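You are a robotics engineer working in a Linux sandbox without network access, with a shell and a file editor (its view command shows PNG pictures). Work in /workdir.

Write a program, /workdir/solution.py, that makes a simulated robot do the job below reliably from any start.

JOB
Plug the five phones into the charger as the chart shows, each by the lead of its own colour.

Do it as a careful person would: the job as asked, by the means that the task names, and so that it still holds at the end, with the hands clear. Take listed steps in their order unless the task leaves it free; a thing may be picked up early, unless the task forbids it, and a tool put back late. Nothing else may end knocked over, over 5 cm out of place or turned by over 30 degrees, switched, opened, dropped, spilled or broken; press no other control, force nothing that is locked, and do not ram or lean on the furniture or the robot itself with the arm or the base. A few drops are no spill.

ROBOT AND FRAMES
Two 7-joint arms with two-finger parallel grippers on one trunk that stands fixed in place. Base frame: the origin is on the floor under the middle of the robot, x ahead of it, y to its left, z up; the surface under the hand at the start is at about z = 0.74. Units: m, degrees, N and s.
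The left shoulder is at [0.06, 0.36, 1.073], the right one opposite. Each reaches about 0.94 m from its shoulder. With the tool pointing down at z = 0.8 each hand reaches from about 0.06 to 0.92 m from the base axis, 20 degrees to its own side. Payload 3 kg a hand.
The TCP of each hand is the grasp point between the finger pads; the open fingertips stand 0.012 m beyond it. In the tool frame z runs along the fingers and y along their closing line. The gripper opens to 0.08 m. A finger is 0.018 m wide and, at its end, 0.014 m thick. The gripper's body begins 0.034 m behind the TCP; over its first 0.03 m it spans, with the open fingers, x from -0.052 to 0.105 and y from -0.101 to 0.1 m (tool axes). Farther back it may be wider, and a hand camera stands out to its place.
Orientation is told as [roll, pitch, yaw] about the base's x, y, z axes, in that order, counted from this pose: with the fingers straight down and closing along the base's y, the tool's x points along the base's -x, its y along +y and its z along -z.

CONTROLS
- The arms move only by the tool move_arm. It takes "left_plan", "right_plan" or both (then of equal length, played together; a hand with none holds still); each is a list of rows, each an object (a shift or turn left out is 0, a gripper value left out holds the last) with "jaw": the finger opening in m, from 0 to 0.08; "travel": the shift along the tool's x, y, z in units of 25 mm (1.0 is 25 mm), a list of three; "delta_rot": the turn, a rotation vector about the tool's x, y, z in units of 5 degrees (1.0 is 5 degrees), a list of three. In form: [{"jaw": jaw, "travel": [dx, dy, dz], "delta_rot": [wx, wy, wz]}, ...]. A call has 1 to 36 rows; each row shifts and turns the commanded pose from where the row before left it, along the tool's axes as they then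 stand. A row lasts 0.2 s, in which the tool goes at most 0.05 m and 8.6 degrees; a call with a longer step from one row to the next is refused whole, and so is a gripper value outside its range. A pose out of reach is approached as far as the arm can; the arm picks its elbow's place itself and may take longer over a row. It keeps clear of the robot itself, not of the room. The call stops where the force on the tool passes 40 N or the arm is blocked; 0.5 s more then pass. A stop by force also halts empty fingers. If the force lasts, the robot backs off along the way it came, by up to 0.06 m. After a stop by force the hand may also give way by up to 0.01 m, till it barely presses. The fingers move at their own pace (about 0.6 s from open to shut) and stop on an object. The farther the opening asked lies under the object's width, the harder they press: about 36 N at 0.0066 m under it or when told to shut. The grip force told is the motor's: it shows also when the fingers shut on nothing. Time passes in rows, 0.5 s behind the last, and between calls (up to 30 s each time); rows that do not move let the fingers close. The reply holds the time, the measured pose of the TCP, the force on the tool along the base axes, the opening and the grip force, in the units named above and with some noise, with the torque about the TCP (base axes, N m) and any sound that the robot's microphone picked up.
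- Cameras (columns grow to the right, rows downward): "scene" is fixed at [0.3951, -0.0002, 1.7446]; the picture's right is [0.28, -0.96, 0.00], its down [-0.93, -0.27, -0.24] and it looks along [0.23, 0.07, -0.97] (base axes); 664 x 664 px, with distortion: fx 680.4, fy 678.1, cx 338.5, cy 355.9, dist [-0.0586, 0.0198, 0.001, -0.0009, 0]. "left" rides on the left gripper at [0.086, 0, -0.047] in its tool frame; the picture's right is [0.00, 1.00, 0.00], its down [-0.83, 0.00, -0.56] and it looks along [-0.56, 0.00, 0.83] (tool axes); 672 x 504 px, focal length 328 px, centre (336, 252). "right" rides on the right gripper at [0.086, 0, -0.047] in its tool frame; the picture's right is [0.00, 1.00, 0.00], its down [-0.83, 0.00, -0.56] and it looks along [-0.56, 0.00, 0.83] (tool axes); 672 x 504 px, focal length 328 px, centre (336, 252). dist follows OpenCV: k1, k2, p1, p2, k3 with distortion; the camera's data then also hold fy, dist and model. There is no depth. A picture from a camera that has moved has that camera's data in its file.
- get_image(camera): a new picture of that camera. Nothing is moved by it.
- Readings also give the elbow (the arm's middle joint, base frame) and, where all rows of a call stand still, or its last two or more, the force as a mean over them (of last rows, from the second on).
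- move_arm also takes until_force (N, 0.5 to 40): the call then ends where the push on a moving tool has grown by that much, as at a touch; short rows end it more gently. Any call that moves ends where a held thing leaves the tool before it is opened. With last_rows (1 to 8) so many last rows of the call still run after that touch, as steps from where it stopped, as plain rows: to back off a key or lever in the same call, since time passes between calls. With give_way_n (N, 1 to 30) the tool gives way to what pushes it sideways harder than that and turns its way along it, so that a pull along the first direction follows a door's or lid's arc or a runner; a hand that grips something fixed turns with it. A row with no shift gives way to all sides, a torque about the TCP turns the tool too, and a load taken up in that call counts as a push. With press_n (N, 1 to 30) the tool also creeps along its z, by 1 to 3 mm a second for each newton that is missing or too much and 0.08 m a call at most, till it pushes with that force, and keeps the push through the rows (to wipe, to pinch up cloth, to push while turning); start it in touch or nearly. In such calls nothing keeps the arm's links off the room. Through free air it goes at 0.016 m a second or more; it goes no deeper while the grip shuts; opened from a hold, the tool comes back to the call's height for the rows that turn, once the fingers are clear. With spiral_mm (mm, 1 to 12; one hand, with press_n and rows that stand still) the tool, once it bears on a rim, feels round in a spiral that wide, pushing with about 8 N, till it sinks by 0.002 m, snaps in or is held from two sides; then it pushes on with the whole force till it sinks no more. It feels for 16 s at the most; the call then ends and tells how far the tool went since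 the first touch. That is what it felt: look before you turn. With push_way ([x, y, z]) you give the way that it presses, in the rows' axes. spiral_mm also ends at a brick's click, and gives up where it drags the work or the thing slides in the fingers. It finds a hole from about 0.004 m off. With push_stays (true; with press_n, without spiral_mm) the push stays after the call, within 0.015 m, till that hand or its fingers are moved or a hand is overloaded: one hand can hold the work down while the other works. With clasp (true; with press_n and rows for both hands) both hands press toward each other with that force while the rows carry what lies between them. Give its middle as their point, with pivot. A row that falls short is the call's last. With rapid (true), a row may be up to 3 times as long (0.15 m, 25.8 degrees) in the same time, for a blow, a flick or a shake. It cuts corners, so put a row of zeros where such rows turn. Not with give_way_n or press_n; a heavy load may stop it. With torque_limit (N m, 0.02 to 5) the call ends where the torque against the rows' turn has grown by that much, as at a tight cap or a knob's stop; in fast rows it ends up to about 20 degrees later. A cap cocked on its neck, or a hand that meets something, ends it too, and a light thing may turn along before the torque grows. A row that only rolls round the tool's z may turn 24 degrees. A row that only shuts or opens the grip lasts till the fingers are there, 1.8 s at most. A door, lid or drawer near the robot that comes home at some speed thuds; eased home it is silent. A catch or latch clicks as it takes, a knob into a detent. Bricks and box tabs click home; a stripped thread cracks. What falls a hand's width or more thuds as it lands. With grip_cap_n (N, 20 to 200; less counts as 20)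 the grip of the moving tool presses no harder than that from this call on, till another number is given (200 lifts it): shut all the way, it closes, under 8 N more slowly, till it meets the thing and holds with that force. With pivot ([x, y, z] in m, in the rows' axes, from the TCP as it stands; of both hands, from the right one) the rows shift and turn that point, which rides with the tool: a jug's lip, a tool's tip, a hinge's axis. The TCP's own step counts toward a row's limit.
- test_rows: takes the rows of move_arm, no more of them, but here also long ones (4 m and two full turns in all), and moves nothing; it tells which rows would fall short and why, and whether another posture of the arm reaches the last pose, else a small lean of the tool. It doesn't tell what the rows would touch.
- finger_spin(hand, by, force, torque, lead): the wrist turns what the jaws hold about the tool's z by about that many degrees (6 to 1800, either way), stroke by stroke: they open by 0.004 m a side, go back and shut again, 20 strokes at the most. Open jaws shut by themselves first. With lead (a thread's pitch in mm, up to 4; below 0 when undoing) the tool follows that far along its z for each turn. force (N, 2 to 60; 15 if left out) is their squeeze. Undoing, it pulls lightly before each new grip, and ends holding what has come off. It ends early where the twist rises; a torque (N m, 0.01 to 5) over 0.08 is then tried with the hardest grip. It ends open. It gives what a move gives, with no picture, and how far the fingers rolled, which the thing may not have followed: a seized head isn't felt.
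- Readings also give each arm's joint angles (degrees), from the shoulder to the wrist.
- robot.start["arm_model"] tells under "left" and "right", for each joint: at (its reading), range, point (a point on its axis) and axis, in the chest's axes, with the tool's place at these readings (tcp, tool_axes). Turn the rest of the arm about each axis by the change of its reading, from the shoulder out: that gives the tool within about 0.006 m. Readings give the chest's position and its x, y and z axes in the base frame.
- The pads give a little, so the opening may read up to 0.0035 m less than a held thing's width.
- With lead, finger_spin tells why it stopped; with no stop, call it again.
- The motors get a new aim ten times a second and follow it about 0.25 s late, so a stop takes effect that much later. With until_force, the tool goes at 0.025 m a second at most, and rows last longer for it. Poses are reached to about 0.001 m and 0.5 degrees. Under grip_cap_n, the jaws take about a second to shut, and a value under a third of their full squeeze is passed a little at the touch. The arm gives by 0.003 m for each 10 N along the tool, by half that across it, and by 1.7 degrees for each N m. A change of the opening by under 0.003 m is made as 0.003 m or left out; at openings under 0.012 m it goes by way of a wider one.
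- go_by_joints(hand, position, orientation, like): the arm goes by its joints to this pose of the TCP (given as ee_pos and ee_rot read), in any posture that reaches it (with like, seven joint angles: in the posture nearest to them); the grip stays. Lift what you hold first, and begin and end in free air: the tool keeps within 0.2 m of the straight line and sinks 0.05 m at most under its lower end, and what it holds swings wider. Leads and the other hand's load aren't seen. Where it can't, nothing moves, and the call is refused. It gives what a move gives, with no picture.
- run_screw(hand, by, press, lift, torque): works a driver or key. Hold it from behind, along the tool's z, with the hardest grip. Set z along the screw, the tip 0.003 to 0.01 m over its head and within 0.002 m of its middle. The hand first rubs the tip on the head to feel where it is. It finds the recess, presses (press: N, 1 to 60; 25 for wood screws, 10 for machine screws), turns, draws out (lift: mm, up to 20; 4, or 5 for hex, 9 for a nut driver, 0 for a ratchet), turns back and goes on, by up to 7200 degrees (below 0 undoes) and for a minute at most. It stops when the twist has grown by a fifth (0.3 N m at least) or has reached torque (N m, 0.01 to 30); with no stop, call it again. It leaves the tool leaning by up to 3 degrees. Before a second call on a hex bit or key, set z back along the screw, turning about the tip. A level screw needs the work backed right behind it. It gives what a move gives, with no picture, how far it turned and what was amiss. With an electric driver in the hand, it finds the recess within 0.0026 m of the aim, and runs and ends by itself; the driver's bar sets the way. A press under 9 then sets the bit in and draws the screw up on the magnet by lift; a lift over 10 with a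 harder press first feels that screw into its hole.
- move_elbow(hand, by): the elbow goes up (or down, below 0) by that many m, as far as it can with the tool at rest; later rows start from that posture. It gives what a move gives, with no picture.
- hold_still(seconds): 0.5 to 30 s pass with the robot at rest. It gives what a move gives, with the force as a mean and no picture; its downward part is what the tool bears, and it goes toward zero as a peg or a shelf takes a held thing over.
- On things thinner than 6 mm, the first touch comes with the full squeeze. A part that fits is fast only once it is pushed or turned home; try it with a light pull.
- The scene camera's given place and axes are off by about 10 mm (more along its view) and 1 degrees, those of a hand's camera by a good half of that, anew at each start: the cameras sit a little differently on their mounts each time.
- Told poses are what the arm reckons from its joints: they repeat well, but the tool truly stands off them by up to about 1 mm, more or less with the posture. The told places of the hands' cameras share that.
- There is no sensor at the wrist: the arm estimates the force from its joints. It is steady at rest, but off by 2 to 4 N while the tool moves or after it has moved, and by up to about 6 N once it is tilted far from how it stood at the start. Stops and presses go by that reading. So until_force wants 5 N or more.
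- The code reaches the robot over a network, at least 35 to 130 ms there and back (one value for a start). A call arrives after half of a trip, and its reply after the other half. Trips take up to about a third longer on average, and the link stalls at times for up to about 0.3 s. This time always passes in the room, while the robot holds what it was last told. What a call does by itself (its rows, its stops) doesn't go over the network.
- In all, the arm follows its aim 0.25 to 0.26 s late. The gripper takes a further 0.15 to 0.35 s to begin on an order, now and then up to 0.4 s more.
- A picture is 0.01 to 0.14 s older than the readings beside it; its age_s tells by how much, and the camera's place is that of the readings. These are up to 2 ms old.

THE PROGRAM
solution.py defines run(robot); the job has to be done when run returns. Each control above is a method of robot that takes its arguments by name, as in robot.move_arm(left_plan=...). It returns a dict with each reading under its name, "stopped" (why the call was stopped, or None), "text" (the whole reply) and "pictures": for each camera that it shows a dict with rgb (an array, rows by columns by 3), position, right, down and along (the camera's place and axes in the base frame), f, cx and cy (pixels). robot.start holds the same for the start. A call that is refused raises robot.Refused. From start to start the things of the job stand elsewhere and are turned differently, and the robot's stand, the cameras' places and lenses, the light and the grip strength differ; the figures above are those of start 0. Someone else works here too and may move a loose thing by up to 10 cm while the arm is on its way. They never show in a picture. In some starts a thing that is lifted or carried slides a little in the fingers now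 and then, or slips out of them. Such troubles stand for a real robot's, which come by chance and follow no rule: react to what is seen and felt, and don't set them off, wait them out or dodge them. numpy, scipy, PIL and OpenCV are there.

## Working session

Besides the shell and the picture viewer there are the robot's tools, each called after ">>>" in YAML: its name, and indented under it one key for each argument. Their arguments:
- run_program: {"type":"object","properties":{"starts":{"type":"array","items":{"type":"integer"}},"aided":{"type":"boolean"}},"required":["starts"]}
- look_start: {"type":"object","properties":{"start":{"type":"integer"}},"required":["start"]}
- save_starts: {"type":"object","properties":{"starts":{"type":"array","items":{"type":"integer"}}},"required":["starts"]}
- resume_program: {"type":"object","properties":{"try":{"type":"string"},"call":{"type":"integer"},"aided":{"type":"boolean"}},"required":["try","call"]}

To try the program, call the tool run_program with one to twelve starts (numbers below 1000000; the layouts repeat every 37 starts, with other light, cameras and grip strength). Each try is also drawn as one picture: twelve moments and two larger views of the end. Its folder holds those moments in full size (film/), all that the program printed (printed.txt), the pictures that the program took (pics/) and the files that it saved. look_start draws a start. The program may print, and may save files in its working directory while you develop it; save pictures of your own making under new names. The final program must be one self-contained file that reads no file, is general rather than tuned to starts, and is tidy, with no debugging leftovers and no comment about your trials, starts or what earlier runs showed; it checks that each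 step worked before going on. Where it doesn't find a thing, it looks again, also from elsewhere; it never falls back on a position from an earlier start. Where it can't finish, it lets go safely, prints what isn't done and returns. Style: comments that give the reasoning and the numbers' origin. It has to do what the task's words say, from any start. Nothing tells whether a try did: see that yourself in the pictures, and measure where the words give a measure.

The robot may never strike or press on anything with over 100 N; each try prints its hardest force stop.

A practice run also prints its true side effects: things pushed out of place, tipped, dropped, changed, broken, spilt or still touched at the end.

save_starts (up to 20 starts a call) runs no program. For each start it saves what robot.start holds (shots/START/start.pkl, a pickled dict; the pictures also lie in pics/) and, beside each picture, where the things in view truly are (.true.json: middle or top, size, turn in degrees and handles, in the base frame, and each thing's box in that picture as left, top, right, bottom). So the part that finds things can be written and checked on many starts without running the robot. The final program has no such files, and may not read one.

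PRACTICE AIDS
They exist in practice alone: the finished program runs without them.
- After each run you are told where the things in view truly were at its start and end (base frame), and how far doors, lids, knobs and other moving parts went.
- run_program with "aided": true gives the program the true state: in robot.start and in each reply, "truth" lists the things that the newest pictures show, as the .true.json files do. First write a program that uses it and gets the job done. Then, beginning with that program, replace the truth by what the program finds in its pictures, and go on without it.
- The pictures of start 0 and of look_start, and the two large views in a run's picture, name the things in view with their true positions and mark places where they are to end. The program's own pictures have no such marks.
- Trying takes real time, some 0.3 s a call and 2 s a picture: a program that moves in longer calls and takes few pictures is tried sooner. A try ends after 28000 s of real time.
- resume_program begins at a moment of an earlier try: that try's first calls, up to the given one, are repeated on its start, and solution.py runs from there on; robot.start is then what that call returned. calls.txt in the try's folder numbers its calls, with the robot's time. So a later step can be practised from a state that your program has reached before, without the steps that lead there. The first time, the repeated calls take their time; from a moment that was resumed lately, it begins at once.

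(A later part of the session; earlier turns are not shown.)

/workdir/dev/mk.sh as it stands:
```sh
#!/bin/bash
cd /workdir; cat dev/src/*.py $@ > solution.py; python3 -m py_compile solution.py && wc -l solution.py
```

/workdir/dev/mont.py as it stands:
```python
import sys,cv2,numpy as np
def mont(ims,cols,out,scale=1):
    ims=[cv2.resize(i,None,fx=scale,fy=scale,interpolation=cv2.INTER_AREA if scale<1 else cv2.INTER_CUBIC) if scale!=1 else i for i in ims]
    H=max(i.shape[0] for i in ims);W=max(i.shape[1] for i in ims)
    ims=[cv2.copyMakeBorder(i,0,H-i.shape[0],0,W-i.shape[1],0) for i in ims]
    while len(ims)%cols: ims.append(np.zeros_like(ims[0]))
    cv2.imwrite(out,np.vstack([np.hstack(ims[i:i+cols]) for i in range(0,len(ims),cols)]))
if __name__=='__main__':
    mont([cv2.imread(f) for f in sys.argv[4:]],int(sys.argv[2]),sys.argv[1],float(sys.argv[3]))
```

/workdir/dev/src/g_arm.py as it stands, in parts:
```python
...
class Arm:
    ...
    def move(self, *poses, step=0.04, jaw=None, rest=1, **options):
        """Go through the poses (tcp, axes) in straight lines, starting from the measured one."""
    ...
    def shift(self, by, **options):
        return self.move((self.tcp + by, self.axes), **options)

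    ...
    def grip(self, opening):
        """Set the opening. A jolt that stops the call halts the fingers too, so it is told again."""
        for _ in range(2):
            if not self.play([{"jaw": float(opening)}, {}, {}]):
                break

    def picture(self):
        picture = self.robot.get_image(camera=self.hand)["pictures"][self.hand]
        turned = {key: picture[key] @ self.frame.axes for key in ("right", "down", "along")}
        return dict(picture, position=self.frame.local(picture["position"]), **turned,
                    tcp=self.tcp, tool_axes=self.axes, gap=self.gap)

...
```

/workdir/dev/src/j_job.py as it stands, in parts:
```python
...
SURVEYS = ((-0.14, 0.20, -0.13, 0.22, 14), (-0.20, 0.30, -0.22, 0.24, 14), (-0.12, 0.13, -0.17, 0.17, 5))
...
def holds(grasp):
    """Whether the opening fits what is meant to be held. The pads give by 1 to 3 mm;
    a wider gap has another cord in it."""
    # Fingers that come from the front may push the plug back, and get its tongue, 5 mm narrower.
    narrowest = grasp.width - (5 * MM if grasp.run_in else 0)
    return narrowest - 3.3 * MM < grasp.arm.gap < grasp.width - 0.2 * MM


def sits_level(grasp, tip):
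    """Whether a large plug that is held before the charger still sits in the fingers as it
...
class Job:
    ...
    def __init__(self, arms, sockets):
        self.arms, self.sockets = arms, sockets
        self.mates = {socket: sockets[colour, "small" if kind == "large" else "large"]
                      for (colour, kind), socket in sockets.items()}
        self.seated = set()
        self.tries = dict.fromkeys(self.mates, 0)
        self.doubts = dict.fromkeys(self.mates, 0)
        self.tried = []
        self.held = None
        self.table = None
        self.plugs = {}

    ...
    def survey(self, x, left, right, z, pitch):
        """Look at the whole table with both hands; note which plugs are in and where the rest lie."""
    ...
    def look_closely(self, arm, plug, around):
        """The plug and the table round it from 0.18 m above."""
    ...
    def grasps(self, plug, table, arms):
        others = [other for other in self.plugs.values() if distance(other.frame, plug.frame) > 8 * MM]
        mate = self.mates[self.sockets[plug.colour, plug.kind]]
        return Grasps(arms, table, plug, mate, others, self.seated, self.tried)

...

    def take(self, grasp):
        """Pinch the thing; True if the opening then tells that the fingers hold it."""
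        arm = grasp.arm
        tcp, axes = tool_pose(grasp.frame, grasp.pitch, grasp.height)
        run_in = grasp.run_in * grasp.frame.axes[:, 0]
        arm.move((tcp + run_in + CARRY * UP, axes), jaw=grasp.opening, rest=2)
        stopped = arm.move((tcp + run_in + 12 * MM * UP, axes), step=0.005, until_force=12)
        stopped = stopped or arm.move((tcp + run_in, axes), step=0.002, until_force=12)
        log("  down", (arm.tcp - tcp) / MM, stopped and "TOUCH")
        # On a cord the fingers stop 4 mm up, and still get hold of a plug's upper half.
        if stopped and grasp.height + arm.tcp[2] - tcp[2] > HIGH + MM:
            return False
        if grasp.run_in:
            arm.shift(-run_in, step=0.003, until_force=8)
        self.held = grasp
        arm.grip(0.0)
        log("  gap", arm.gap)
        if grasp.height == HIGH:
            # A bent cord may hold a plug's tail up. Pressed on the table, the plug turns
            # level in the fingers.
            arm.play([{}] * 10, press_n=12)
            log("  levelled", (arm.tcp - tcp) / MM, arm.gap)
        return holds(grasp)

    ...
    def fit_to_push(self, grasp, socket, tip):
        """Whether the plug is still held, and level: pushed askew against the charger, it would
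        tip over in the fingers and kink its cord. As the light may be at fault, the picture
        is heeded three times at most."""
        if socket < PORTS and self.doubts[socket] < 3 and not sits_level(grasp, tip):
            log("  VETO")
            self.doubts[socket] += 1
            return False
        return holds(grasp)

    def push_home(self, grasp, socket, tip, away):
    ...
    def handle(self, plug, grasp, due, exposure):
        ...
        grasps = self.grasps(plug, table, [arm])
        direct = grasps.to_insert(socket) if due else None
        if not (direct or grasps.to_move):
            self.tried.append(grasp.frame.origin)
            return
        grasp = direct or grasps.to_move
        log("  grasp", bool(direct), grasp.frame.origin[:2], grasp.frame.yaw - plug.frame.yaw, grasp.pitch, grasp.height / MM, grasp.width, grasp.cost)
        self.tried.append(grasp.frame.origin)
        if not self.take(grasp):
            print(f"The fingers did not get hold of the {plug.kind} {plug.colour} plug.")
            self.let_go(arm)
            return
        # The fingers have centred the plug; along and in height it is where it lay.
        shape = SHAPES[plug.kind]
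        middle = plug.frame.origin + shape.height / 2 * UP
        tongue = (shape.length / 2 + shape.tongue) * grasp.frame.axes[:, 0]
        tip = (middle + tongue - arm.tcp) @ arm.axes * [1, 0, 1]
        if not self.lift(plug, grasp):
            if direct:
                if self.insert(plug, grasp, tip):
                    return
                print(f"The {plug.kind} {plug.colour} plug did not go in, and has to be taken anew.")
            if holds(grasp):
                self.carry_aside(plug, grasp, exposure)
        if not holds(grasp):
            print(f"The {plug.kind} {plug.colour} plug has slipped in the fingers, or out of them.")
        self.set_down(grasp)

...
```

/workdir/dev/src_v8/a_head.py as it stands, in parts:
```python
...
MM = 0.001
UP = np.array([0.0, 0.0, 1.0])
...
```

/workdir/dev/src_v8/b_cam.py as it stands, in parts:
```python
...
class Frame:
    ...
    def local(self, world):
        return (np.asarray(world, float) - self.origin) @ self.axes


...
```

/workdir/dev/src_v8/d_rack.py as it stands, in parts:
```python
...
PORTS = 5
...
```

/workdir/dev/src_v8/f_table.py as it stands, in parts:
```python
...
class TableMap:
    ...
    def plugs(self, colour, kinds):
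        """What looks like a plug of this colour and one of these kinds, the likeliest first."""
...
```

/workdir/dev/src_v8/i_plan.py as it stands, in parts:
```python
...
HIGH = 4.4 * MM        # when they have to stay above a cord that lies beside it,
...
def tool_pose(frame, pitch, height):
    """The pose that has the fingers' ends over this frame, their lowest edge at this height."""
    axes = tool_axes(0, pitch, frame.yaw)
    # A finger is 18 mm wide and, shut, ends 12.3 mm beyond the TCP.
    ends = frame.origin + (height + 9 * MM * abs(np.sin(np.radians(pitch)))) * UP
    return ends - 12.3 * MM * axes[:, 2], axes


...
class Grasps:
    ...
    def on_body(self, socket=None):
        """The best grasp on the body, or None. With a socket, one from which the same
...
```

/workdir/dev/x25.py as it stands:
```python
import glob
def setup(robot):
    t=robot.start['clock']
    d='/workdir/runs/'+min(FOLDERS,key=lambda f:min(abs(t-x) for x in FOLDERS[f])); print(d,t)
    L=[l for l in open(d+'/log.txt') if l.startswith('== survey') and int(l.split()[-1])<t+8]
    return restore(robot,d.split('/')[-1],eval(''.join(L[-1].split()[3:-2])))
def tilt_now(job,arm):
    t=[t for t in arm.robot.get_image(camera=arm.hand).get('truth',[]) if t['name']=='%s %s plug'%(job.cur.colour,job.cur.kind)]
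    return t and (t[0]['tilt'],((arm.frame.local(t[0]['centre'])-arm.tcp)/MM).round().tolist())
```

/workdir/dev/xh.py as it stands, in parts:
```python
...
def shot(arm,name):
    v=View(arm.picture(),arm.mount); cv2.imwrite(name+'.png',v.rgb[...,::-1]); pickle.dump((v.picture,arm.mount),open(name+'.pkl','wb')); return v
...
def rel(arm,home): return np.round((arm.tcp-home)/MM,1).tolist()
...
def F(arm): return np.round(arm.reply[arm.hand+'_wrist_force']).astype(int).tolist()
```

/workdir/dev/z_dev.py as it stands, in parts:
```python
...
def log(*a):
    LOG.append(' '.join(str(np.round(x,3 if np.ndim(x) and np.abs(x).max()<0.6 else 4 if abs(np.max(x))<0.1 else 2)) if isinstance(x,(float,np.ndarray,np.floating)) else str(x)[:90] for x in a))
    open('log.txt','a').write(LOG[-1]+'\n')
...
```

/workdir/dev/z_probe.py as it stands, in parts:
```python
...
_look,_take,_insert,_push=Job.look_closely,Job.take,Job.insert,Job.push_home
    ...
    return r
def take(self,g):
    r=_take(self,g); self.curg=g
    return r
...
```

```bash
cd /workdir/dev; python3 - <<'E'
p='src/j_job.py'; s=open(p).read()
def rep(a,b):
    global s
    assert s.count(a)==1,a
    s=s.replace(a,b)
rep("self.doubts = dict.fromkeys(self.mates, 0)","self.failures = dict.fromkeys(self.mates, 0)")
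rep('''        tip over in the fingers and kink its cord. As the light may be at fault, the picture
        is heeded three times at most."""
        if socket < PORTS and self.doubts[socket] < 3 and not sits_level(grasp, tip):
            log("  VETO")
            self.doubts[socket] += 1
            return False
        return holds(grasp)
''','''        tip over in the fingers and kink its cord. As the light may be at fault, every fourth
        try with a plug does without the picture."""
        if socket < PORTS and self.failures[socket] % 4 < 3 and not sits_level(grasp, tip):
            log("  VETO")
            return False
        return holds(grasp)
''')
rep('''    def take(self, grasp):
        """Pinch the thing; True if the opening then tells that the fingers hold it."""''','''    def take(self, grasp, flatten):
        """Pinch the thing, and with flatten press it level on the table; True if the opening
        then tells that the fingers hold it."""''')
rep('''        if grasp.height == HIGH:
            # A bent cord may hold a plug's tail up. Pressed on the table, the plug turns
            # level in the fingers.
''','''        if flatten and grasp.height == HIGH and holds(grasp):
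''')
rep('''        if not self.take(grasp):
''','''        # A large plug that would not go in may have had its tail held up by a bent cord.
        # Nothing else is pressed on the table, as that can squeeze a plug out of the fingers.
        if not self.take(grasp, flatten=direct and socket < PORTS and self.failures[socket]):
''')
rep('''                print(f"The {plug.kind} {plug.colour} plug did not go in''','''                self.failures[socket] += 1
                print(f"The {plug.kind} {plug.colour} plug did not go in''')
open(p,'w').write(s)
p='z_probe.py'; s=open(p).read()
rep("def take(self,g):\n    r=_take(self,g)","def take(self,g,flatten):\n    r=_take(self,g,flatten)")
open(p,'w').write(s)
E
cd ..; dev/mk.sh dev/z_dev.py
```

```text
1637 solution.py
```

>>> run_program:
  starts: [241,242,243,244,245,246,247,248,249,250]
  aided: false

```text
start 241: the program ran to its end; ended at 957 s after 507 calls; force stops 0; side effects: none; picture: runs/059_start241/film.png
truly, at the start (base frame, m): red charging lead middle [0.459, 0.328, 0.742]; red small plug middle [0.588, 0.286, 0.744], turned -121.0 degrees; red large plug middle [0.555, 0.231, 0.744], turned -121.0 degrees; yellow charging lead middle [0.489, 0.216, 0.742]; yellow small plug middle [0.626, 0.19, 0.744], turned -123.0 degrees; yellow large plug middle [0.591, 0.136, 0.744], turned -123.0 degrees; green charging lead middle [0.518, 0.014, 0.742]; green small plug middle [0.64, 0.071, 0.744], turned -79.0 degrees; green large plug middle [0.653, 0.008, 0.744], turned -79.0 degrees; blue charging lead middle [0.491, -0.142, 0.743]; blue small plug middle [0.615, -0.088, 0.744], turned -53.0 degrees; blue large plug middle [0.576, -0.038, 0.744], turned -54.0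 degrees; white charging lead middle [0.421, -0.19, 0.743]; white small plug middle [0.548, -0.24, 0.744], turned -98.0 degrees; white large plug middle [0.555, -0.18, 0.745], turned -97.0 degrees; boxed battery middle [0.599, 0.51, 0.748], turned -90.0 degrees
truly, at the end (base frame, m): red charging lead middle [0.56, 0.181, 0.757]; red small plug middle [0.676, 0.307, 0.774], turned -90.0 degrees; red large plug middle [0.676, 0.054, 0.774], turned -90.0 degrees; yellow charging lead middle [0.558, 0.1, 0.757]; yellow small plug middle [0.676, 0.223, 0.774], turned -90.0 degrees; yellow large plug middle [0.677, -0.006, 0.774], turned -90.0 degrees; green charging lead middle [0.548, 0.079, 0.754]; green small plug middle [0.676, 0.139, 0.774], turned -90.0 degrees; green large plug middle [0.676, 0.024, 0.774], turned -90.0 degrees; blue charging lead middle [0.55, -0.109, 0.765]; blue small plug middle [0.676, -0.151, 0.774], turned -90.0 degrees; blue large plug middle [0.677, -0.066, 0.774], turned -90.0 degrees; white charging lead middle [0.553, -0.134, 0.755]; white small plug middle [0.676, -0.235, 0.774], turned -90.0 degrees; white large plug middle [0.676, -0.036, 0.774], turned -90.0 degrees; phone body middle [0.477, -0.518, 0.748], turned -90.0 degrees
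The small blue plug has come out again.
The large blue plug did not go in, and has to be taken anew.
All five phones are plugged in as the chart shows.
MB 312 moves 16 {0: 2, 2: 2, 3: 2, 4: 3, 8: 2}

start 242: the program ran to its end; ended at 898 s after 478 calls; force stops 0; side effects: none; picture: runs/059_start242/film.png
truly, at the start (base frame, m): red charging lead middle [0.446, 0.198, 0.743]; red small plug middle [0.55, 0.28, 0.744], turned -56.0 degrees; red large plug middle [0.571, 0.245, 0.745], turned -60.0 degrees; yellow charging lead middle [0.494, 0.155, 0.743]; yellow small plug middle [0.625, 0.175, 0.744], turned -99.0 degrees; yellow large plug middle [0.625, 0.114, 0.745], turned -89.0 degrees; green charging lead middle [0.547, 0.082, 0.743]; green small plug middle [0.679, 0.069, 0.744], turned -105.0 degrees; green large plug middle [0.662, 0.008, 0.744], turned -107.0 degrees; blue charging lead middle [0.52, -0.177, 0.743]; blue small plug middle [0.644, -0.13, 0.744], turned -62.0 degrees; blue large plug middle [0.614, -0.075, 0.744], turned -59.0 degrees; white charging lead middle [0.585, -0.183, 0.743]; white small plug middle [0.712, -0.226, 0.744], turned -95.0 degrees; white large plug middle [0.72, -0.163, 0.744], turned -97.0 degrees; phone body middle [0.527, -0.518, 0.748], turned -90.0 degrees
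truly, at the end (base frame, m): red charging lead middle [0.611, 0.181, 0.758]; red small plug middle [0.726, 0.307, 0.774], turned -90.0 degrees; red large plug middle [0.726, 0.054, 0.774], turned -90.0 degrees; yellow charging lead middle [0.608, 0.107, 0.757]; yellow small plug middle [0.726, 0.223, 0.774], turned -90.0 degrees; yellow large plug middle [0.726, -0.006, 0.774], turned -90.0 degrees; green charging lead middle [0.598, 0.082, 0.755]; green small plug middle [0.726, 0.139, 0.774], turned -90.0 degrees; green large plug middle [0.727, 0.024, 0.774], turned -90.0 degrees; blue charging lead middle [0.601, -0.088, 0.758]; blue small plug middle [0.726, -0.151, 0.774], turned -90.0 degrees; blue large plug middle [0.726, -0.066, 0.775], turned -90.0 degrees; white charging lead middle [0.61, -0.139, 0.758]; white small plug middle [0.726, -0.235, 0.774], turned -90.0 degrees; white large plug middle [0.726, -0.036, 0.774], turned -90.0 degrees; phone body middle [0.527, -0.518, 0.748], turned -90.0 degrees
truly, parts that move: brown box inner wall turns from 90 (shut) to 0 (open) degrees: -0 at the start, -0 to -0 on the way, -0 at the end
All five phones are plugged in as the chart shows.
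MB 312 moves 16 {0: 2, 2: 3, 3: 4}

start 243: the program ran to its end; ended at 736 s after 383 calls; force stops 1, the hardest at 40 N; side effects: none; picture: runs/059_start243/film.png
truly, at the start (base frame, m): red charging lead middle [0.527, 0.312, 0.742]; red small plug middle [0.659, 0.34, 0.744], turned -92.0 degrees; red large plug middle [0.657, 0.276, 0.744], turned -92.0 degrees; yellow charging lead middle [0.562, 0.191, 0.742]; yellow small plug middle [0.695, 0.216, 0.744], turned -93.0 degrees; yellow large plug middle [0.692, 0.152, 0.744], turned -93.0 degrees; green charging lead middle [0.53, 0.086, 0.742]; green small plug middle [0.653, 0.031, 0.744], turned -128.0 degrees; green large plug middle [0.614, -0.02, 0.744], turned -128.0 degrees; blue charging lead middle [0.583, -0.132, 0.742]; blue small plug middle [0.722, -0.132, 0.744], turned -68.0 degrees; blue large plug middle [0.698, -0.072, 0.744], turned -68.0 degrees; white charging lead middle [0.466, -0.192, 0.742]; white small plug middle [0.585, -0.258, 0.744], turned -105.0 degrees; white large plug middle [0.602, -0.196, 0.744], turned -105.0 degrees; boxed battery middle [0.649, 0.51, 0.748], turned -90.0 degrees
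truly, at the end (base frame, m): red charging lead middle [0.611, 0.181, 0.758]; red small plug middle [0.726, 0.307, 0.774], turned -90.0 degrees; red large plug middle [0.727, 0.054, 0.774], turned -90.0 degrees; yellow charging lead middle [0.607, 0.106, 0.757]; yellow small plug middle [0.726, 0.223, 0.774], turned -90.0 degrees; yellow large plug middle [0.726, -0.006, 0.775], turned -90.0 degrees; green charging lead middle [0.598, 0.09, 0.755]; green small plug middle [0.726, 0.139, 0.774], turned -90.0 degrees; green large plug middle [0.727, 0.024, 0.774], turned -90.0 degrees; blue charging lead middle [0.598, -0.095, 0.756]; blue small plug middle [0.726, -0.151, 0.774], turned -90.0 degrees; blue large plug middle [0.726, -0.066, 0.774], turned -90.0 degrees; white charging lead middle [0.603, -0.136, 0.759]; white small plug middle [0.726, -0.235, 0.774], turned -90.0 degrees; white large plug middle [0.726, -0.036, 0.775], turned -89.0 degrees; phone body middle [0.527, -0.518, 0.748], turned -90.0 degrees
All five phones are plugged in as the chart shows.
MB 312 moves 11 {2: 2}

start 244: the program ran to its end; ended at 838 s after 446 calls; force stops 0; side effects: none; picture: runs/059_start244/film.png
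truly, at the start (base frame, m): red charging lead middle [0.638, 0.146, 0.742]; red small plug middle [0.772, 0.165, 0.744], turned -95.0 degrees; red large plug middle [0.766, 0.102, 0.744], turned -95.0 degrees; yellow charging lead middle [0.55, -0.02, 0.742]; yellow small plug middle [0.674, 0.036, 0.744], turned -80.0 degrees; yellow large plug middle [0.686, -0.027, 0.744], turned -80.0 degrees; green charging lead middle [0.624, -0.082, 0.745]; green small plug middle [0.755, -0.112, 0.744], turned -118.0 degrees; green large plug middle [0.725, -0.169, 0.744], turned -118.0 degrees; blue charging lead middle [0.53, -0.183, 0.742]; blue small plug middle [0.665, -0.173, 0.744], turned -72.0 degrees; blue large plug middle [0.645, -0.112, 0.744], turned -72.0 degrees; white charging lead middle [0.545, -0.33, 0.742]; white small plug middle [0.662, -0.399, 0.744], turned -107.0 degrees; white large plug middle [0.681, -0.338, 0.744], turned -107.0 degrees; phone body middle [0.577, -0.668, 0.748], turned -90.0 degrees
truly, at the end (base frame, m): red charging lead middle [0.66, 0.031, 0.758]; red small plug middle [0.776, 0.157, 0.774], turned -90.0 degrees; red large plug middle [0.776, -0.096, 0.774], turned -90.0 degrees; yellow charging lead middle [0.657, -0.042, 0.757]; yellow small plug middle [0.776, 0.073, 0.774], turned -90.0 degrees; yellow large plug middle [0.776, -0.156, 0.774], turned -90.0 degrees; green charging lead middle [0.648, -0.07, 0.756]; green small plug middle [0.776, -0.011, 0.774], turned -90.0 degrees; green large plug middle [0.777, -0.126, 0.774], turned -90.0 degrees; blue charging lead middle [0.648, -0.274, 0.755]; blue small plug middle [0.776, -0.301, 0.774], turned -90.0 degrees; blue large plug middle [0.776, -0.216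, 0.774], turned -90.0 degrees; white charging lead middle [0.653, -0.285, 0.758]; white small plug middle [0.776, -0.385, 0.774], turned -90.0 degrees; white large plug middle [0.776, -0.186, 0.774], turned -90.0 degrees; boxed battery middle [0.699, 0.36, 0.748], turned -90.0 degrees
truly, parts that move: brown box right front ear turns from 90 (shut) to 0 (open) degrees: -0 at the start, -0 to -0 on the way, -0 at the end
All five phones are plugged in as the chart shows.
MB 312 moves 15 {0: 2, 2: 2, 3: 2, 4: 3}

start 245: the program ran to its end; ended at 1926 s after 1016 calls; force stops 0; side effects: none; picture: runs/059_start245/film.png
truly, at the start (base frame, m): red charging lead middle [0.44, 0.185, 0.742]; red small plug middle [0.573, 0.16, 0.744], turned -114.0 degrees; red large plug middle [0.547, 0.102, 0.744], turned -114.0 degrees; yellow charging lead middle [0.402, -0.032, 0.742]; yellow small plug middle [0.529, 0.017, 0.744], turned -83.0 degrees; yellow large plug middle [0.537, -0.047, 0.744], turned -83.0 degrees; green charging lead middle [0.53, -0.121, 0.743]; green small plug middle [0.619, -0.02, 0.744], turned -55.0 degrees; green large plug middle [0.657, -0.071, 0.744], turned -55.0 degrees; blue charging lead middle [0.5, -0.174, 0.743]; blue small plug middle [0.635, -0.181, 0.744], turned -79.0 degrees; blue large plug middle [0.623, -0.118, 0.745], turned -79.0 degrees; white charging lead middle [0.49, -0.422, 0.742]; white small plug middle [0.625, -0.403, 0.744], turned -68.0 degrees; white large plug middle [0.601, -0.344, 0.744], turned -68.0 degrees; boxed battery middle [0.599, 0.36, 0.748], turned -90.0 degrees
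truly, at the end (base frame, m): red charging lead middle [0.56, 0.033, 0.756]; red small plug middle [0.676, 0.157, 0.774], turned -89.0 degrees; red large plug middle [0.675, -0.095, 0.773], turned -94.0 degrees; yellow charging lead middle [0.568, -0.05, 0.758]; yellow small plug middle [0.676, 0.073, 0.774], turned -89.0 degrees; yellow large plug middle [0.676, -0.156, 0.775], turned -92.0 degrees; green charging lead middle [0.548, -0.071, 0.754]; green small plug middle [0.676, -0.011, 0.774], turned -90.0 degrees; green large plug middle [0.675, -0.125, 0.774], turned -97.0 degrees; blue charging lead middle [0.527, -0.206, 0.752]; blue small plug middle [0.676, -0.301, 0.774], turned -91.0 degrees; blue large plug middle [0.579, -0.142, 0.75], turned -89.0 degrees; white charging lead middle [0.552, -0.283, 0.755]; white small plug middle [0.676, -0.385, 0.774], turned -90.0 degrees; white large plug middle [0.673, -0.185, 0.773], turned -94.0 degrees; brown box right front ear middle [0.463, 0.482, 0.741], turned to -0.0 degrees (shut 90.0, open 0.0)
truly, parts that move: brown box right front ear turns from 90 (shut) to 0 (open) degrees: -0 at the start, -0 to -0 on the way, -0 at the end
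The fingers did not get hold of the large blue plug.
The fingers did not get hold of the large blue plug.
The fingers did not get hold of the large blue plug.
The fingers did not get hold of the large blue plug.
The fingers did not get hold of the large blue plug.
The fingers did not get hold of the large blue plug.
The fingers did not get hold of the large blue plug.
The fingers did not get hold of the large blue plug.
The fingers did not get hold of the large blue plug.
The fingers did not get hold of the large blue plug.
The fingers did not get hold of the large blue plug.
The large green plug has come out again.
The large yellow plug has come out again.
The large blue plug did not go in, and has to be taken anew.
The fingers did not get hold of the large blue plug.
The fingers did not get hold of the large blue plug.
The fingers did not get hold of the large blue plug.
The fingers did not get hold of the large blue plug.
Not done: no loose plug can be seen and taken. Plugs that are not in: blue large.
MB 312 moves 49 {1: 7, 2: 11, 4: 24}

start 246: the program ran to its end; ended at 775 s after 413 calls; force stops 0; side effects: none; picture: runs/059_start246/film.png
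truly, at the start (base frame, m): red charging lead middle [0.602, 0.197, 0.742]; red small plug middle [0.73, 0.243, 0.744], turned -84.0 degrees; red large plug middle [0.737, 0.179, 0.744], turned -84.0 degrees; yellow charging lead middle [0.516, 0.083, 0.742]; yellow small plug middle [0.645, 0.042, 0.744], turned -121.0 degrees; yellow large plug middle [0.612, -0.013, 0.744], turned -121.0 degrees; green charging lead middle [0.588, -0.013, 0.745]; green small plug middle [0.707, 0.047, 0.744], turned -77.0 degrees; green large plug middle [0.721, -0.016, 0.744], turned -77.0 degrees; blue charging lead middle [0.563, -0.11, 0.744]; blue small plug middle [0.672, -0.185, 0.744], turned -113.0 degrees; blue large plug middle [0.697, -0.127, 0.744], turned -113.0 degrees; white charging lead middle [0.462, -0.214, 0.739]; white small plug middle [0.597, -0.202, 0.744], turned -71.0 degrees; white large plug middle [0.577, -0.141, 0.744], turned -71.0 degrees; boxed battery middle [0.699, 0.46, 0.748], turned -90.0 degrees
truly, at the end (base frame, m): red charging lead middle [0.66, 0.13, 0.76]; red small plug middle [0.776, 0.257, 0.774], turned -90.0 degrees; red large plug middle [0.776, 0.004, 0.775], turned -91.0 degrees; yellow charging lead middle [0.657, 0.062, 0.756]; yellow small plug middle [0.776, 0.173, 0.774], turned -90.0 degrees; yellow large plug middle [0.777, -0.055, 0.774], turned -90.0 degrees; green charging lead middle [0.649, 0.031, 0.757]; green small plug middle [0.776, 0.089, 0.774], turned -90.0 degrees; green large plug middle [0.776, -0.026, 0.773], turned -90.0 degrees; blue charging lead middle [0.649, -0.171, 0.757]; blue small plug middle [0.776, -0.201, 0.774], turned -90.0 degrees; blue large plug middle [0.777, -0.116, 0.774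], turned -90.0 degrees; white charging lead middle [0.653, -0.186, 0.759]; white small plug middle [0.776, -0.285, 0.774], turned -90.0 degrees; white large plug middle [0.777, -0.086, 0.774], turned -90.0 degrees; phone body middle [0.577, -0.568, 0.748], turned -90.0 degrees
truly, parts that move: brown box right front ear turns from 90 (shut) to 0 (open) degrees: -0 at the start, -0 to -0 on the way, -0 at the end
The large yellow plug has slipped in the fingers, or out of them.
All five phones are plugged in as the chart shows.
MB 312 moves 13 {0: 2, 2: 2, 6: 2}

start 247: the program ran to its end; ended at 833 s after 450 calls; force stops 0; side effects: none; picture: runs/059_start247/film.png
truly, at the start (base frame, m): red charging lead middle [0.533, 0.186, 0.742]; red small plug middle [0.649, 0.256, 0.744], turned -72.0 degrees; red large plug middle [0.668, 0.196, 0.744], turned -72.0 degrees; yellow charging lead middle [0.538, 0.003, 0.742]; yellow small plug middle [0.649, 0.097, 0.744], turned -58.0 degrees; yellow large plug middle [0.661, 0.03, 0.744], turned -61.0 degrees; green charging lead middle [0.479, -0.099, 0.742]; green small plug middle [0.606, -0.07, 0.744], turned -91.0 degrees; green large plug middle [0.616, -0.129, 0.744], turned -91.0 degrees; blue charging lead middle [0.553, -0.141, 0.743]; blue small plug middle [0.681, -0.186, 0.744], turned -96.0 degrees; blue large plug middle [0.687, -0.123, 0.744], turned -96.0 degrees; white charging lead middle [0.527, -0.271, 0.742]; white small plug middle [0.637, -0.35, 0.744], turned -112.0 degrees; white large plug middle [0.661, -0.291, 0.744], turned -112.0 degrees; phone body middle [0.527, -0.618, 0.748], turned -90.0 degrees
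truly, at the end (base frame, m): red charging lead middle [0.611, 0.081, 0.759]; red small plug middle [0.726, 0.207, 0.774], turned -90.0 degrees; red large plug middle [0.726, -0.046, 0.774], turned -90.0 degrees; yellow charging lead middle [0.607, 0.008, 0.756]; yellow small plug middle [0.726, 0.123, 0.774], turned -90.0 degrees; yellow large plug middle [0.726, -0.106, 0.773], turned -90.0 degrees; green charging lead middle [0.599, -0.005, 0.753]; green small plug middle [0.726, 0.039, 0.774], turned -90.0 degrees; green large plug middle [0.726, -0.076, 0.774], turned -90.0 degrees; blue charging lead middle [0.597, -0.203, 0.756]; blue small plug middle [0.726, -0.251, 0.774], turned -90.0 degrees; blue large plug middle [0.727, -0.166, 0.774], turned -90.0 degrees; white charging lead middle [0.604, -0.237, 0.756]; white small plug middle [0.726, -0.335, 0.774], turned -90.0 degrees; white large plug middle [0.727, -0.136, 0.774], turned -90.0 degrees; boxed battery middle [0.649, 0.41, 0.748], turned -90.0 degrees
truly, parts that move: brown box right side turns from 90 (shut) to 0 (open) degrees: 0 at the start, 0 to 0 on the way, 0 at the end
All five phones are plugged in as the chart shows.
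MB 312 moves 15 {0: 2, 1: 4, 2: 2}

start 248: the program ran to its end; ended at 769 s after 407 calls; force stops 0; side effects: none; picture: runs/059_start248/film.png
truly, at the start (base frame, m): red charging lead middle [0.414, 0.189, 0.742]; red small plug middle [0.546, 0.221, 0.744], turned -90.0 degrees; red large plug middle [0.546, 0.157, 0.744], turned -90.0 degrees; yellow charging lead middle [0.408, 0.005, 0.743]; yellow small plug middle [0.515, 0.09, 0.744], turned -65.0 degrees; yellow large plug middle [0.538, 0.039, 0.745], turned -61.0 degrees; green charging lead middle [0.504, 0.072, 0.745]; green small plug middle [0.638, 0.065, 0.744], turned -111.0 degrees; green large plug middle [0.615, 0.005, 0.744], turned -112.0 degrees; blue charging lead middle [0.5, -0.035, 0.743]; blue small plug middle [0.585, -0.136, 0.744], turned -119.0 degrees; blue large plug middle [0.638, -0.072, 0.744], turned -120.0 degrees; white charging lead middle [0.52, -0.116, 0.743]; white small plug middle [0.638, -0.184, 0.744], turned -107.0 degrees; white large plug middle [0.655, -0.122, 0.744], turned -109.0 degrees; boxed battery middle [0.599, 0.51, 0.748], turned -90.0 degrees
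truly, at the end (base frame, m): red charging lead middle [0.561, 0.181, 0.757]; red small plug middle [0.676, 0.307, 0.774], turned -90.0 degrees; red large plug middle [0.677, 0.054, 0.774], turned -90.0 degrees; yellow charging lead middle [0.557, 0.102, 0.758]; yellow small plug middle [0.676, 0.223, 0.774], turned -90.0 degrees; yellow large plug middle [0.677, -0.006, 0.774], turned -90.0 degrees; green charging lead middle [0.553, 0.09, 0.755]; green small plug middle [0.676, 0.139, 0.774], turned -90.0 degrees; green large plug middle [0.677, 0.024, 0.774], turned -90.0 degrees; blue charging lead middle [0.569, -0.053, 0.76]; blue small plug middle [0.676, -0.151, 0.774], turned -90.0 degrees; blue large plug middle [0.677, -0.066, 0.774], turned -90.0 degrees; white charging lead middle [0.553, -0.136, 0.757]; white small plug middle [0.676, -0.235, 0.774], turned -90.0 degrees; white large plug middle [0.677, -0.036, 0.774], turned -90.0 degrees; phone body middle [0.477, -0.518, 0.748], turned -90.0 degrees
All five phones are plugged in as the chart shows.
MB 312 moves 13 {0: 2, 3: 3}

start 249: the program ran to its end; ended at 832 s after 443 calls; force stops 0; side effects: none; picture: runs/059_start249/film.png
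truly, at the start (base frame, m): red charging lead middle [0.6, 0.31, 0.742]; red small plug middle [0.724, 0.257, 0.744], turned -127.0 degrees; red large plug middle [0.688, 0.205, 0.744], turned -126.0 degrees; yellow charging lead middle [0.54, 0.201, 0.742]; yellow small plug middle [0.667, 0.154, 0.744], turned -124.0 degrees; yellow large plug middle [0.632, 0.101, 0.744], turned -124.0 degrees; green charging lead middle [0.542, 0.041, 0.742]; green small plug middle [0.676, 0.029, 0.744], turned -109.0 degrees; green large plug middle [0.656, -0.032, 0.744], turned -109.0 degrees; blue charging lead middle [0.541, -0.075, 0.742]; blue small plug middle [0.648, -0.158, 0.744], turned -114.0 degrees; blue large plug middle [0.675, -0.1, 0.744], turned -114.0 degrees; white charging lead middle [0.577, -0.201, 0.742]; white small plug middle [0.705, -0.236, 0.744], turned -96.0 degrees; white large plug middle [0.712, -0.173, 0.744], turned -96.0 degrees; boxed battery middle [0.649, 0.46, 0.748], turned -90.0 degrees
truly, at the end (base frame, m): red charging lead middle [0.611, 0.131, 0.757]; red small plug middle [0.726, 0.257, 0.774], turned -90.0 degrees; red large plug middle [0.726, 0.004, 0.774], turned -90.0 degrees; yellow charging lead middle [0.607, 0.059, 0.758]; yellow small plug middle [0.726, 0.173, 0.774], turned -90.0 degrees; yellow large plug middle [0.727, -0.056, 0.774], turned -90.0 degrees; green charging lead middle [0.598, 0.035, 0.755]; green small plug middle [0.726, 0.089, 0.774], turned -90.0 degrees; green large plug middle [0.726, -0.026, 0.774], turned -90.0 degrees; blue charging lead middle [0.597, -0.163, 0.755]; blue small plug middle [0.726, -0.201, 0.774], turned -90.0 degrees; blue large plug middle [0.726, -0.116, 0.774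], turned -90.0 degrees; white charging lead middle [0.603, -0.192, 0.758]; white small plug middle [0.726, -0.285, 0.774], turned -90.0 degrees; white large plug middle [0.727, -0.086, 0.774], turned -90.0 degrees; phone body middle [0.527, -0.568, 0.748], turned -90.0 degrees
truly, parts that move: brown box right front ear turns from 90 (shut) to 0 (open) degrees: -0 at the start, -0 to -0 on the way, -0 at the end
All five phones are plugged in as the chart shows.
MB 312 moves 15 {0: 2, 2: 2, 3: 3, 5: 2}

start 250: the program ran to its end; ended at 738 s after 394 calls; force stops 0; side effects: none; picture: runs/059_start250/film.png
truly, at the start (base frame, m): red charging lead middle [0.503, 0.136, 0.742]; red small plug middle [0.616, 0.19, 0.744], turned -64.0 degrees; red large plug middle [0.644, 0.132, 0.744], turned -64.0 degrees; yellow charging lead middle [0.432, 0.069, 0.742]; yellow small plug middle [0.564, 0.1, 0.744], turned -91.0 degrees; yellow large plug middle [0.564, 0.036, 0.744], turned -91.0 degrees; green charging lead middle [0.473, -0.093, 0.742]; green small plug middle [0.577, -0.006, 0.744], turned -64.0 degrees; green large plug middle [0.606, -0.064, 0.744], turned -64.0 degrees; blue charging lead middle [0.482, -0.221, 0.742]; blue small plug middle [0.616, -0.238, 0.744], turned -84.0 degrees; blue large plug middle [0.609, -0.175, 0.744], turned -84.0 degrees; white charging lead middle [0.482, -0.358, 0.742]; white small plug middle [0.618, -0.354, 0.744], turned -75.0 degrees; white large plug middle [0.601, -0.292, 0.744], turned -75.0 degrees; boxed battery middle [0.599, 0.41, 0.748], turned -90.0 degrees
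truly, at the end (base frame, m): red charging lead middle [0.562, 0.09, 0.757]; red small plug middle [0.676, 0.207, 0.774], turned -90.0 degrees; red large plug middle [0.677, -0.046, 0.774], turned -90.0 degrees; yellow charging lead middle [0.556, 0.01, 0.759]; yellow small plug middle [0.676, 0.123, 0.774], turned -90.0 degrees; yellow large plug middle [0.677, -0.106, 0.774], turned -90.0 degrees; green charging lead middle [0.548, -0.02, 0.754]; green small plug middle [0.676, 0.039, 0.774], turned -90.0 degrees; green large plug middle [0.676, -0.076, 0.774], turned -90.0 degrees; blue charging lead middle [0.547, -0.214, 0.755]; blue small plug middle [0.676, -0.251, 0.774], turned -90.0 degrees; blue large plug middle [0.677, -0.166, 0.774], turned -90.0 degrees; white charging lead middle [0.553, -0.237, 0.758]; white small plug middle [0.676, -0.335, 0.774], turned -90.0 degrees; white large plug middle [0.677, -0.136, 0.774], turned -90.0 degrees; brown box right front ear middle [0.463, 0.532, 0.741], turned to -0.0 degrees (shut 90.0, open 0.0)
truly, parts that move: brown box right front ear turns from 90 (shut) to 0 (open) degrees: -0 at the start, -0 to -0 on the way, -0 at the end
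All five phones are plugged in as the chart shows.
MB 312 moves 12 {2: 2, 6: 2}
```

```bash
cd /workdir; cp dev/final_v8.py solution.py; python3 dev/lg.py -q runs/059_start245 | tr '|' '\n' | head -36 | cut -c1-190; (cd dev; python3 t20.py 059 | cut -c1-200); grep -B3 -A6 STOP runs/059_start243/log.txt | cut -c1-200; python3 dev/mont.py v/a.png 4 0.45 runs/059_start245/map{00,04,05,06,07,08,09,10,11,12,13,14,15,16,17,18,19,20,21,22}.png
```

```text
059_start245: rS 
 yS 
 wS 
 bS 
 #4 yL -144,107,-30 R WAIT MOVE p-10 ->-123,71,-25 [carried [ 0.83 -0.17] None] 
 gS 
 #6 bL -64,37,8 R WAIT MOVE p-10 high c0.3 ->-83,99,25 [carried [0.164 0.332] None] 
 wL 
 #8 yL -120,64,-64 R WAIT cord MOVE p-10 high c0.3 ->-145,-22,-25 [carried [ 0.082 -0.559] None] 
 #9 yL -148,-21,-41 R [spread 0.0214] D p-10 high OK11 
 #10 gL -28,81,39 R WAIT cord MOVEcord@-63,55 p-25 c0.6 gap1.9 ->-132,25,33 [carried [0.231 0.104] None] 
 #11 bL -90,118,42 R WAIT MOVE p-10 ->-163,-20,-2 [carried [-0.19   0.204] None] 
 #12 bL -142,-9,-16 R [spread 0.022] D p-10 high c0.4 gap18.0 
 #13 bL -138,-4,-16 R [spread 0.0214] D p-10 high c1.2 gap18.0 
 #14 gL -64,19,-6 R cord MOVEcord@-225,64 p0 c1.3 gap2.2 ->-223,123,-42 [carried [-0.482 -0.163] None] 
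 rL 
 #16 gL -101,21,-29 R [spread 0.0201] nearl0.73 MOVE p-10 high c1.7 ->-80,110,6 [carried [ 0.78 -0.07] None] 
 #17 bL -88,46,3 R WAIT MOVE p-10 high gap17.0 
 #18 bL -88,50,7 R WAIT MOVE p-10 high c0.4 gap17.7 
 #19 bL -89,50,8 R WAIT MOVE p-10 high c1.1 gap18.0 
 #20 bL -88,51,10 R WAIT MOVEcord@-117,55 p0 c1.8 gap3.1 ->-158,99,2 [carried [-0.155  0.264] None] 
 #21 gL -64,84,-1 R cord MOVEcord@-223,117 p0 c1.4 gap2.5 ->-224,147,-36 [carried [0.274 0.016] None] 
 #22 gL -78,86,1 R [spread 0.022] MOVE p-10 high c1.9 ->-113,31,-25 [carried [ 0.591 -0.377] None] 
 #23 gL -108,28,-28 R [spread 0.0214] D p-10 high OK11 
 #24 bL -124,108,59 R [spread 0.0214] nearl0.77 MOVE p-10 high c2.0 gap18.0 
 #25 bL -129,110,58 R [spread 0.022] nearl0.76 MOVE p-10 high c0.6 gap17.4 
 #26 bL -131,108,59 R [spread 0.0211] nearl0.78 MOVE p-10 high c2.1 gap8.4 
 #27 bL -126,117,68 R [spread 0.022] MOVE p-10 high c1.2 gap17.7 
 #28 bL -126,117,69 R [spread 0.022] MOVE p-10 high c2.2 gap18.0 
 #29 bL -126,118,69 R [spread 0.0214] MOVE p-10 high c2.9 gap17.7 
 #30 bL -126,116,69 R cord nearl0.74 MOVEcord@-188,84 p0 c1.1 gap2.8 ->-153,18,87 [carried [-0.081  0.552] None] 
 #31 bL -129,109,90 R [spread 0.0217] MOVEcord@-176,61 p0 c0.9 gap2.8 ->-174,1,82 [carried [-0.248  0.533] None] [POP] [not plugged green large] 
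 #32 gL -188,-44,-59 R [POP] [spread 0.0217] D p-10 high OK12 [not plugged yellow large] 
 #33 yL -20,-8,-27 L cord MOVEcord@-85,64 p0 c4.1 gap2.8 ->-134,121,-41 [carried [-0.585  0.032] None] 
 #34 yL -37,49,-14 R cord MOVEcord@-202,92 p0 c5.3 gap3.1 ->-199,167,-62 [carried [-0.61 -0.17] None] 
 #35 yL -44,49,-18 R cord MOVEcord@-218,142 p0 c2.1 gap2.5 ->-185,192,-37 [carried [0.292 0.365] None] 
('large', 0, False, True, True) 16
('large', 1, True, False, False) 1
('large', 1, True, False, True) 1
('large', 1, True, True, True) 26
('large', 2, True, True, True) 8
('small', 0, False, False, True) 1
('small', 0, False, True, True) 50
059_start241 11 blue small 0 -10.0 1.2 0.15 yaw -100.75 0.97 (0,0,0)no-0/-1 (6,0,1)no2/-0 (0,0,2)no-0/2 (0,0,-2)no0/-1 (0,1.5,0)OK6/-1
059_start241 14 blue large 1 -10.0 4.4 0.1 yaw 27.75 0.96 (0,0,0)no3/-0 (6,0,1)no4/-2 (0,0,2)no5/-3
059_start242 12 white large 1 -10.0 4.4 0.1 yaw 60.0 0.86 (0,0,0)no6/-1 (6,0,1)OK10/-0
[[ 7.3718 -0.4112 -1.3759]
 [ 8.697  -0.18   -0.964 ]
 [ 9.37    0.285  -0.045 ]
 [11.272   0.63    0.4   ]
 [12.8379  0.79    0.511 ]]
  near large [-0.039 -0.068] 22.25 0.97 pitch 10
  grasp True [-0.042 -0.069] 0.0 -18 1.2 0.017 0.0
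  down [ 0.295  0.349 -0.014] None
  STOP stopped in row 1 (right hand): the force on the tool passed its limit at 40 N (the reading [-0.045 -0.071  0.016]
  STOP stopped in row 1 (right hand): the held thing left the tool; the commanded pose is now the [-0.046 -0.07   0.016]
  gap 0.0161
  pushed 0 0 0 [ 8.73  0.35 -0.04] True
== survey 7 [4, 5, 6, 7, 8, 9] t 361
white large [-0.136 -0.189] -18.5 right True 0.017 0.1
  spread 0.0213
  near large [-0.135 -0.188] -19.0 0.87 pitch 15
```

View /workdir/v/a.png

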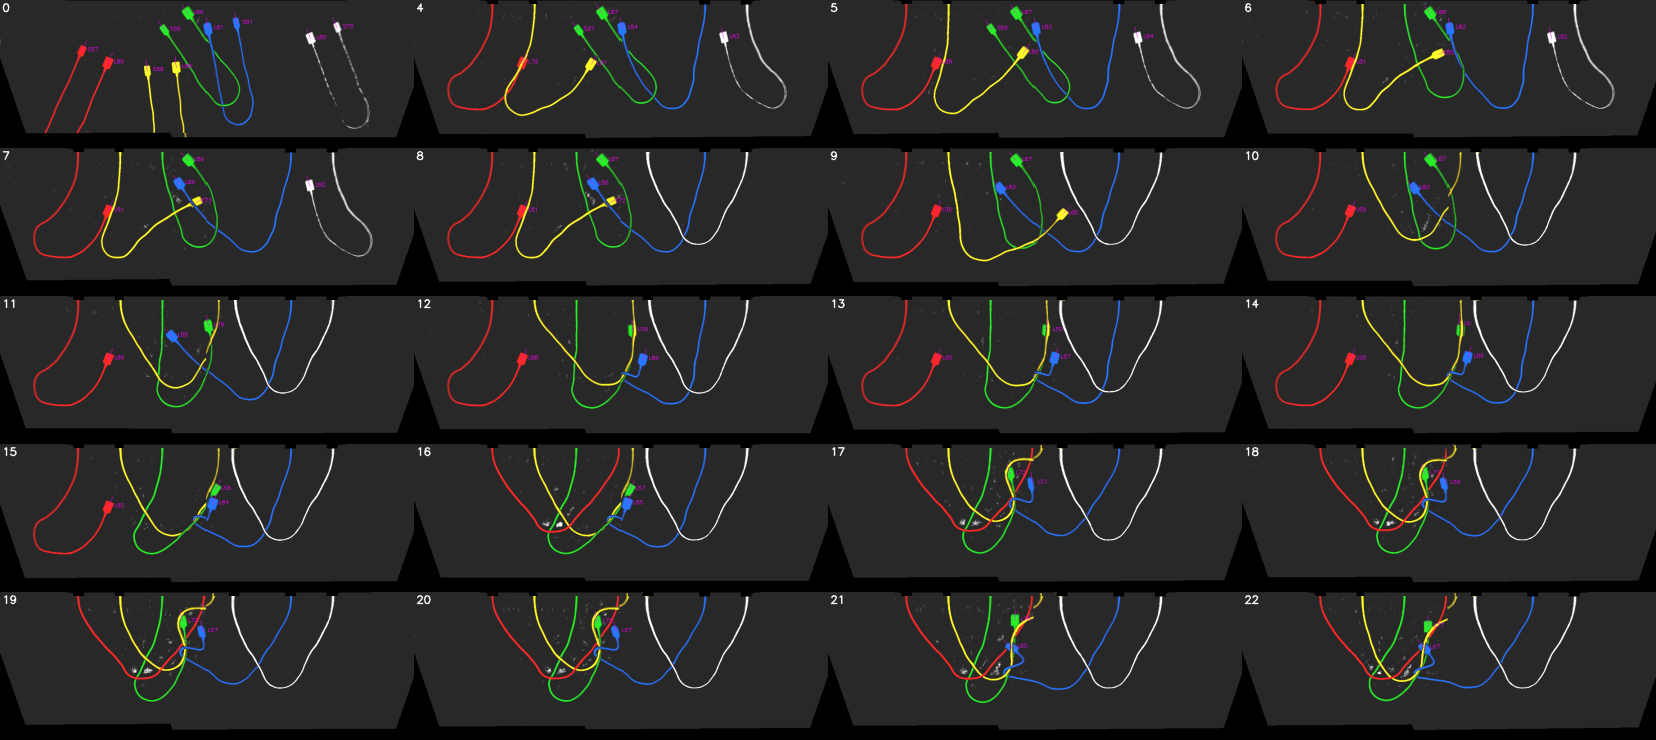

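```bash
cd /workdir; nproc; grep -n "== survey 1[0-3] " runs/059_start245/log.txt; grep "get_image" runs/059_start245/calls.txt | awk '$2>470 && $2<600 {printf "%s:%s ", $1,$2}'; echo; cat > dev/x30.py <<'E'

FOLDERS={'059_start245':[0]}
def T(arm,name):
    t=[t for t in arm.robot.get_image(camera=arm.hand).get('truth',[]) if t['name']==name]
    if not t: return None
    t=t[0]; return 'tilt %s yaw %s ft %s rel %s'%(t['tilt'],t['yaw'],np.round(1e3*(np.array(t['foot_top_z'])-0.74)),((arm.frame.local(t['centre'])-arm.tcp)/MM).round().tolist())
def run(robot):
    job=setup(robot); job.survey(*SURVEYS[0])
    key=('blue','large'); name='blue large plug'; plug=job.plugs[key]; socket=job.sockets[key]
    g=job.grasps(plug,job.table,job.arms).on_body(socket); arm=g.arm
    plug,table=job.look_closely(arm,plug,g.frame); shot(arm,'near'); print('table',T(arm,name))
    g=job.grasps(plug,table,[arm]).on_body(socket); print(g[2:])
    for top,bottom,jaw in ((6.5,4.4,16.5),(6.0,1.2,16.5),(6.0,1.2,15),(4.4,1.2,16)):
        tcp,axes=tool_pose(g.frame,g.pitch,top*MM)
        arm.move((tcp+0.03*UP,axes),jaw=g.opening,rest=2); arm.move((tcp,axes),step=0.003,until_force=12)
        print('==',top,bottom,jaw,rel(arm,tcp),T(arm,name))
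        arm.grip(jaw*MM); print(' light',arm.gap,arm.reply[arm.hand+'_grasp_force'],T(arm,name)); shot(arm,'light%s_%s'%(top,jaw))
        st=arm.shift((bottom-top)*MM*UP,step=0.001,until_force=18); print(' down',rel(arm,tcp),F(arm),bool(st),arm.gap,arm.reply[arm.hand+'_grasp_force'],T(arm,name))
        arm.grip(0); print(' shut',arm.gap,T(arm,name)); shot(arm,'shut%s_%s'%(top,jaw))
        arm.shift([0,0,0],jaw=g.opening,rest=5); print(' open',T(arm,name)); arm.shift(0.03*UP,step=0.005)
E
dev/mk.sh dev/z_dev.py dev/xh.py dev/x25.py dev/x30.py
```

```text
2
77:== survey 10 [2, 3, 5, 6, 7, 8, 9] t 471
85:== survey 11 [2, 3, 5, 6, 7, 8, 9] t 503
93:== survey 12 [2, 3, 5, 6, 7, 8, 9] t 541
100:== survey 13 [2, 3, 5, 6, 7, 8, 9] t 576
254:471.1 257:477.8 269:500.8 271:503.8 274:510.7 286:538.5 288:541.6 296:558.2 305:573.6 307:576.7 315:593.3 
1704 solution.py
```

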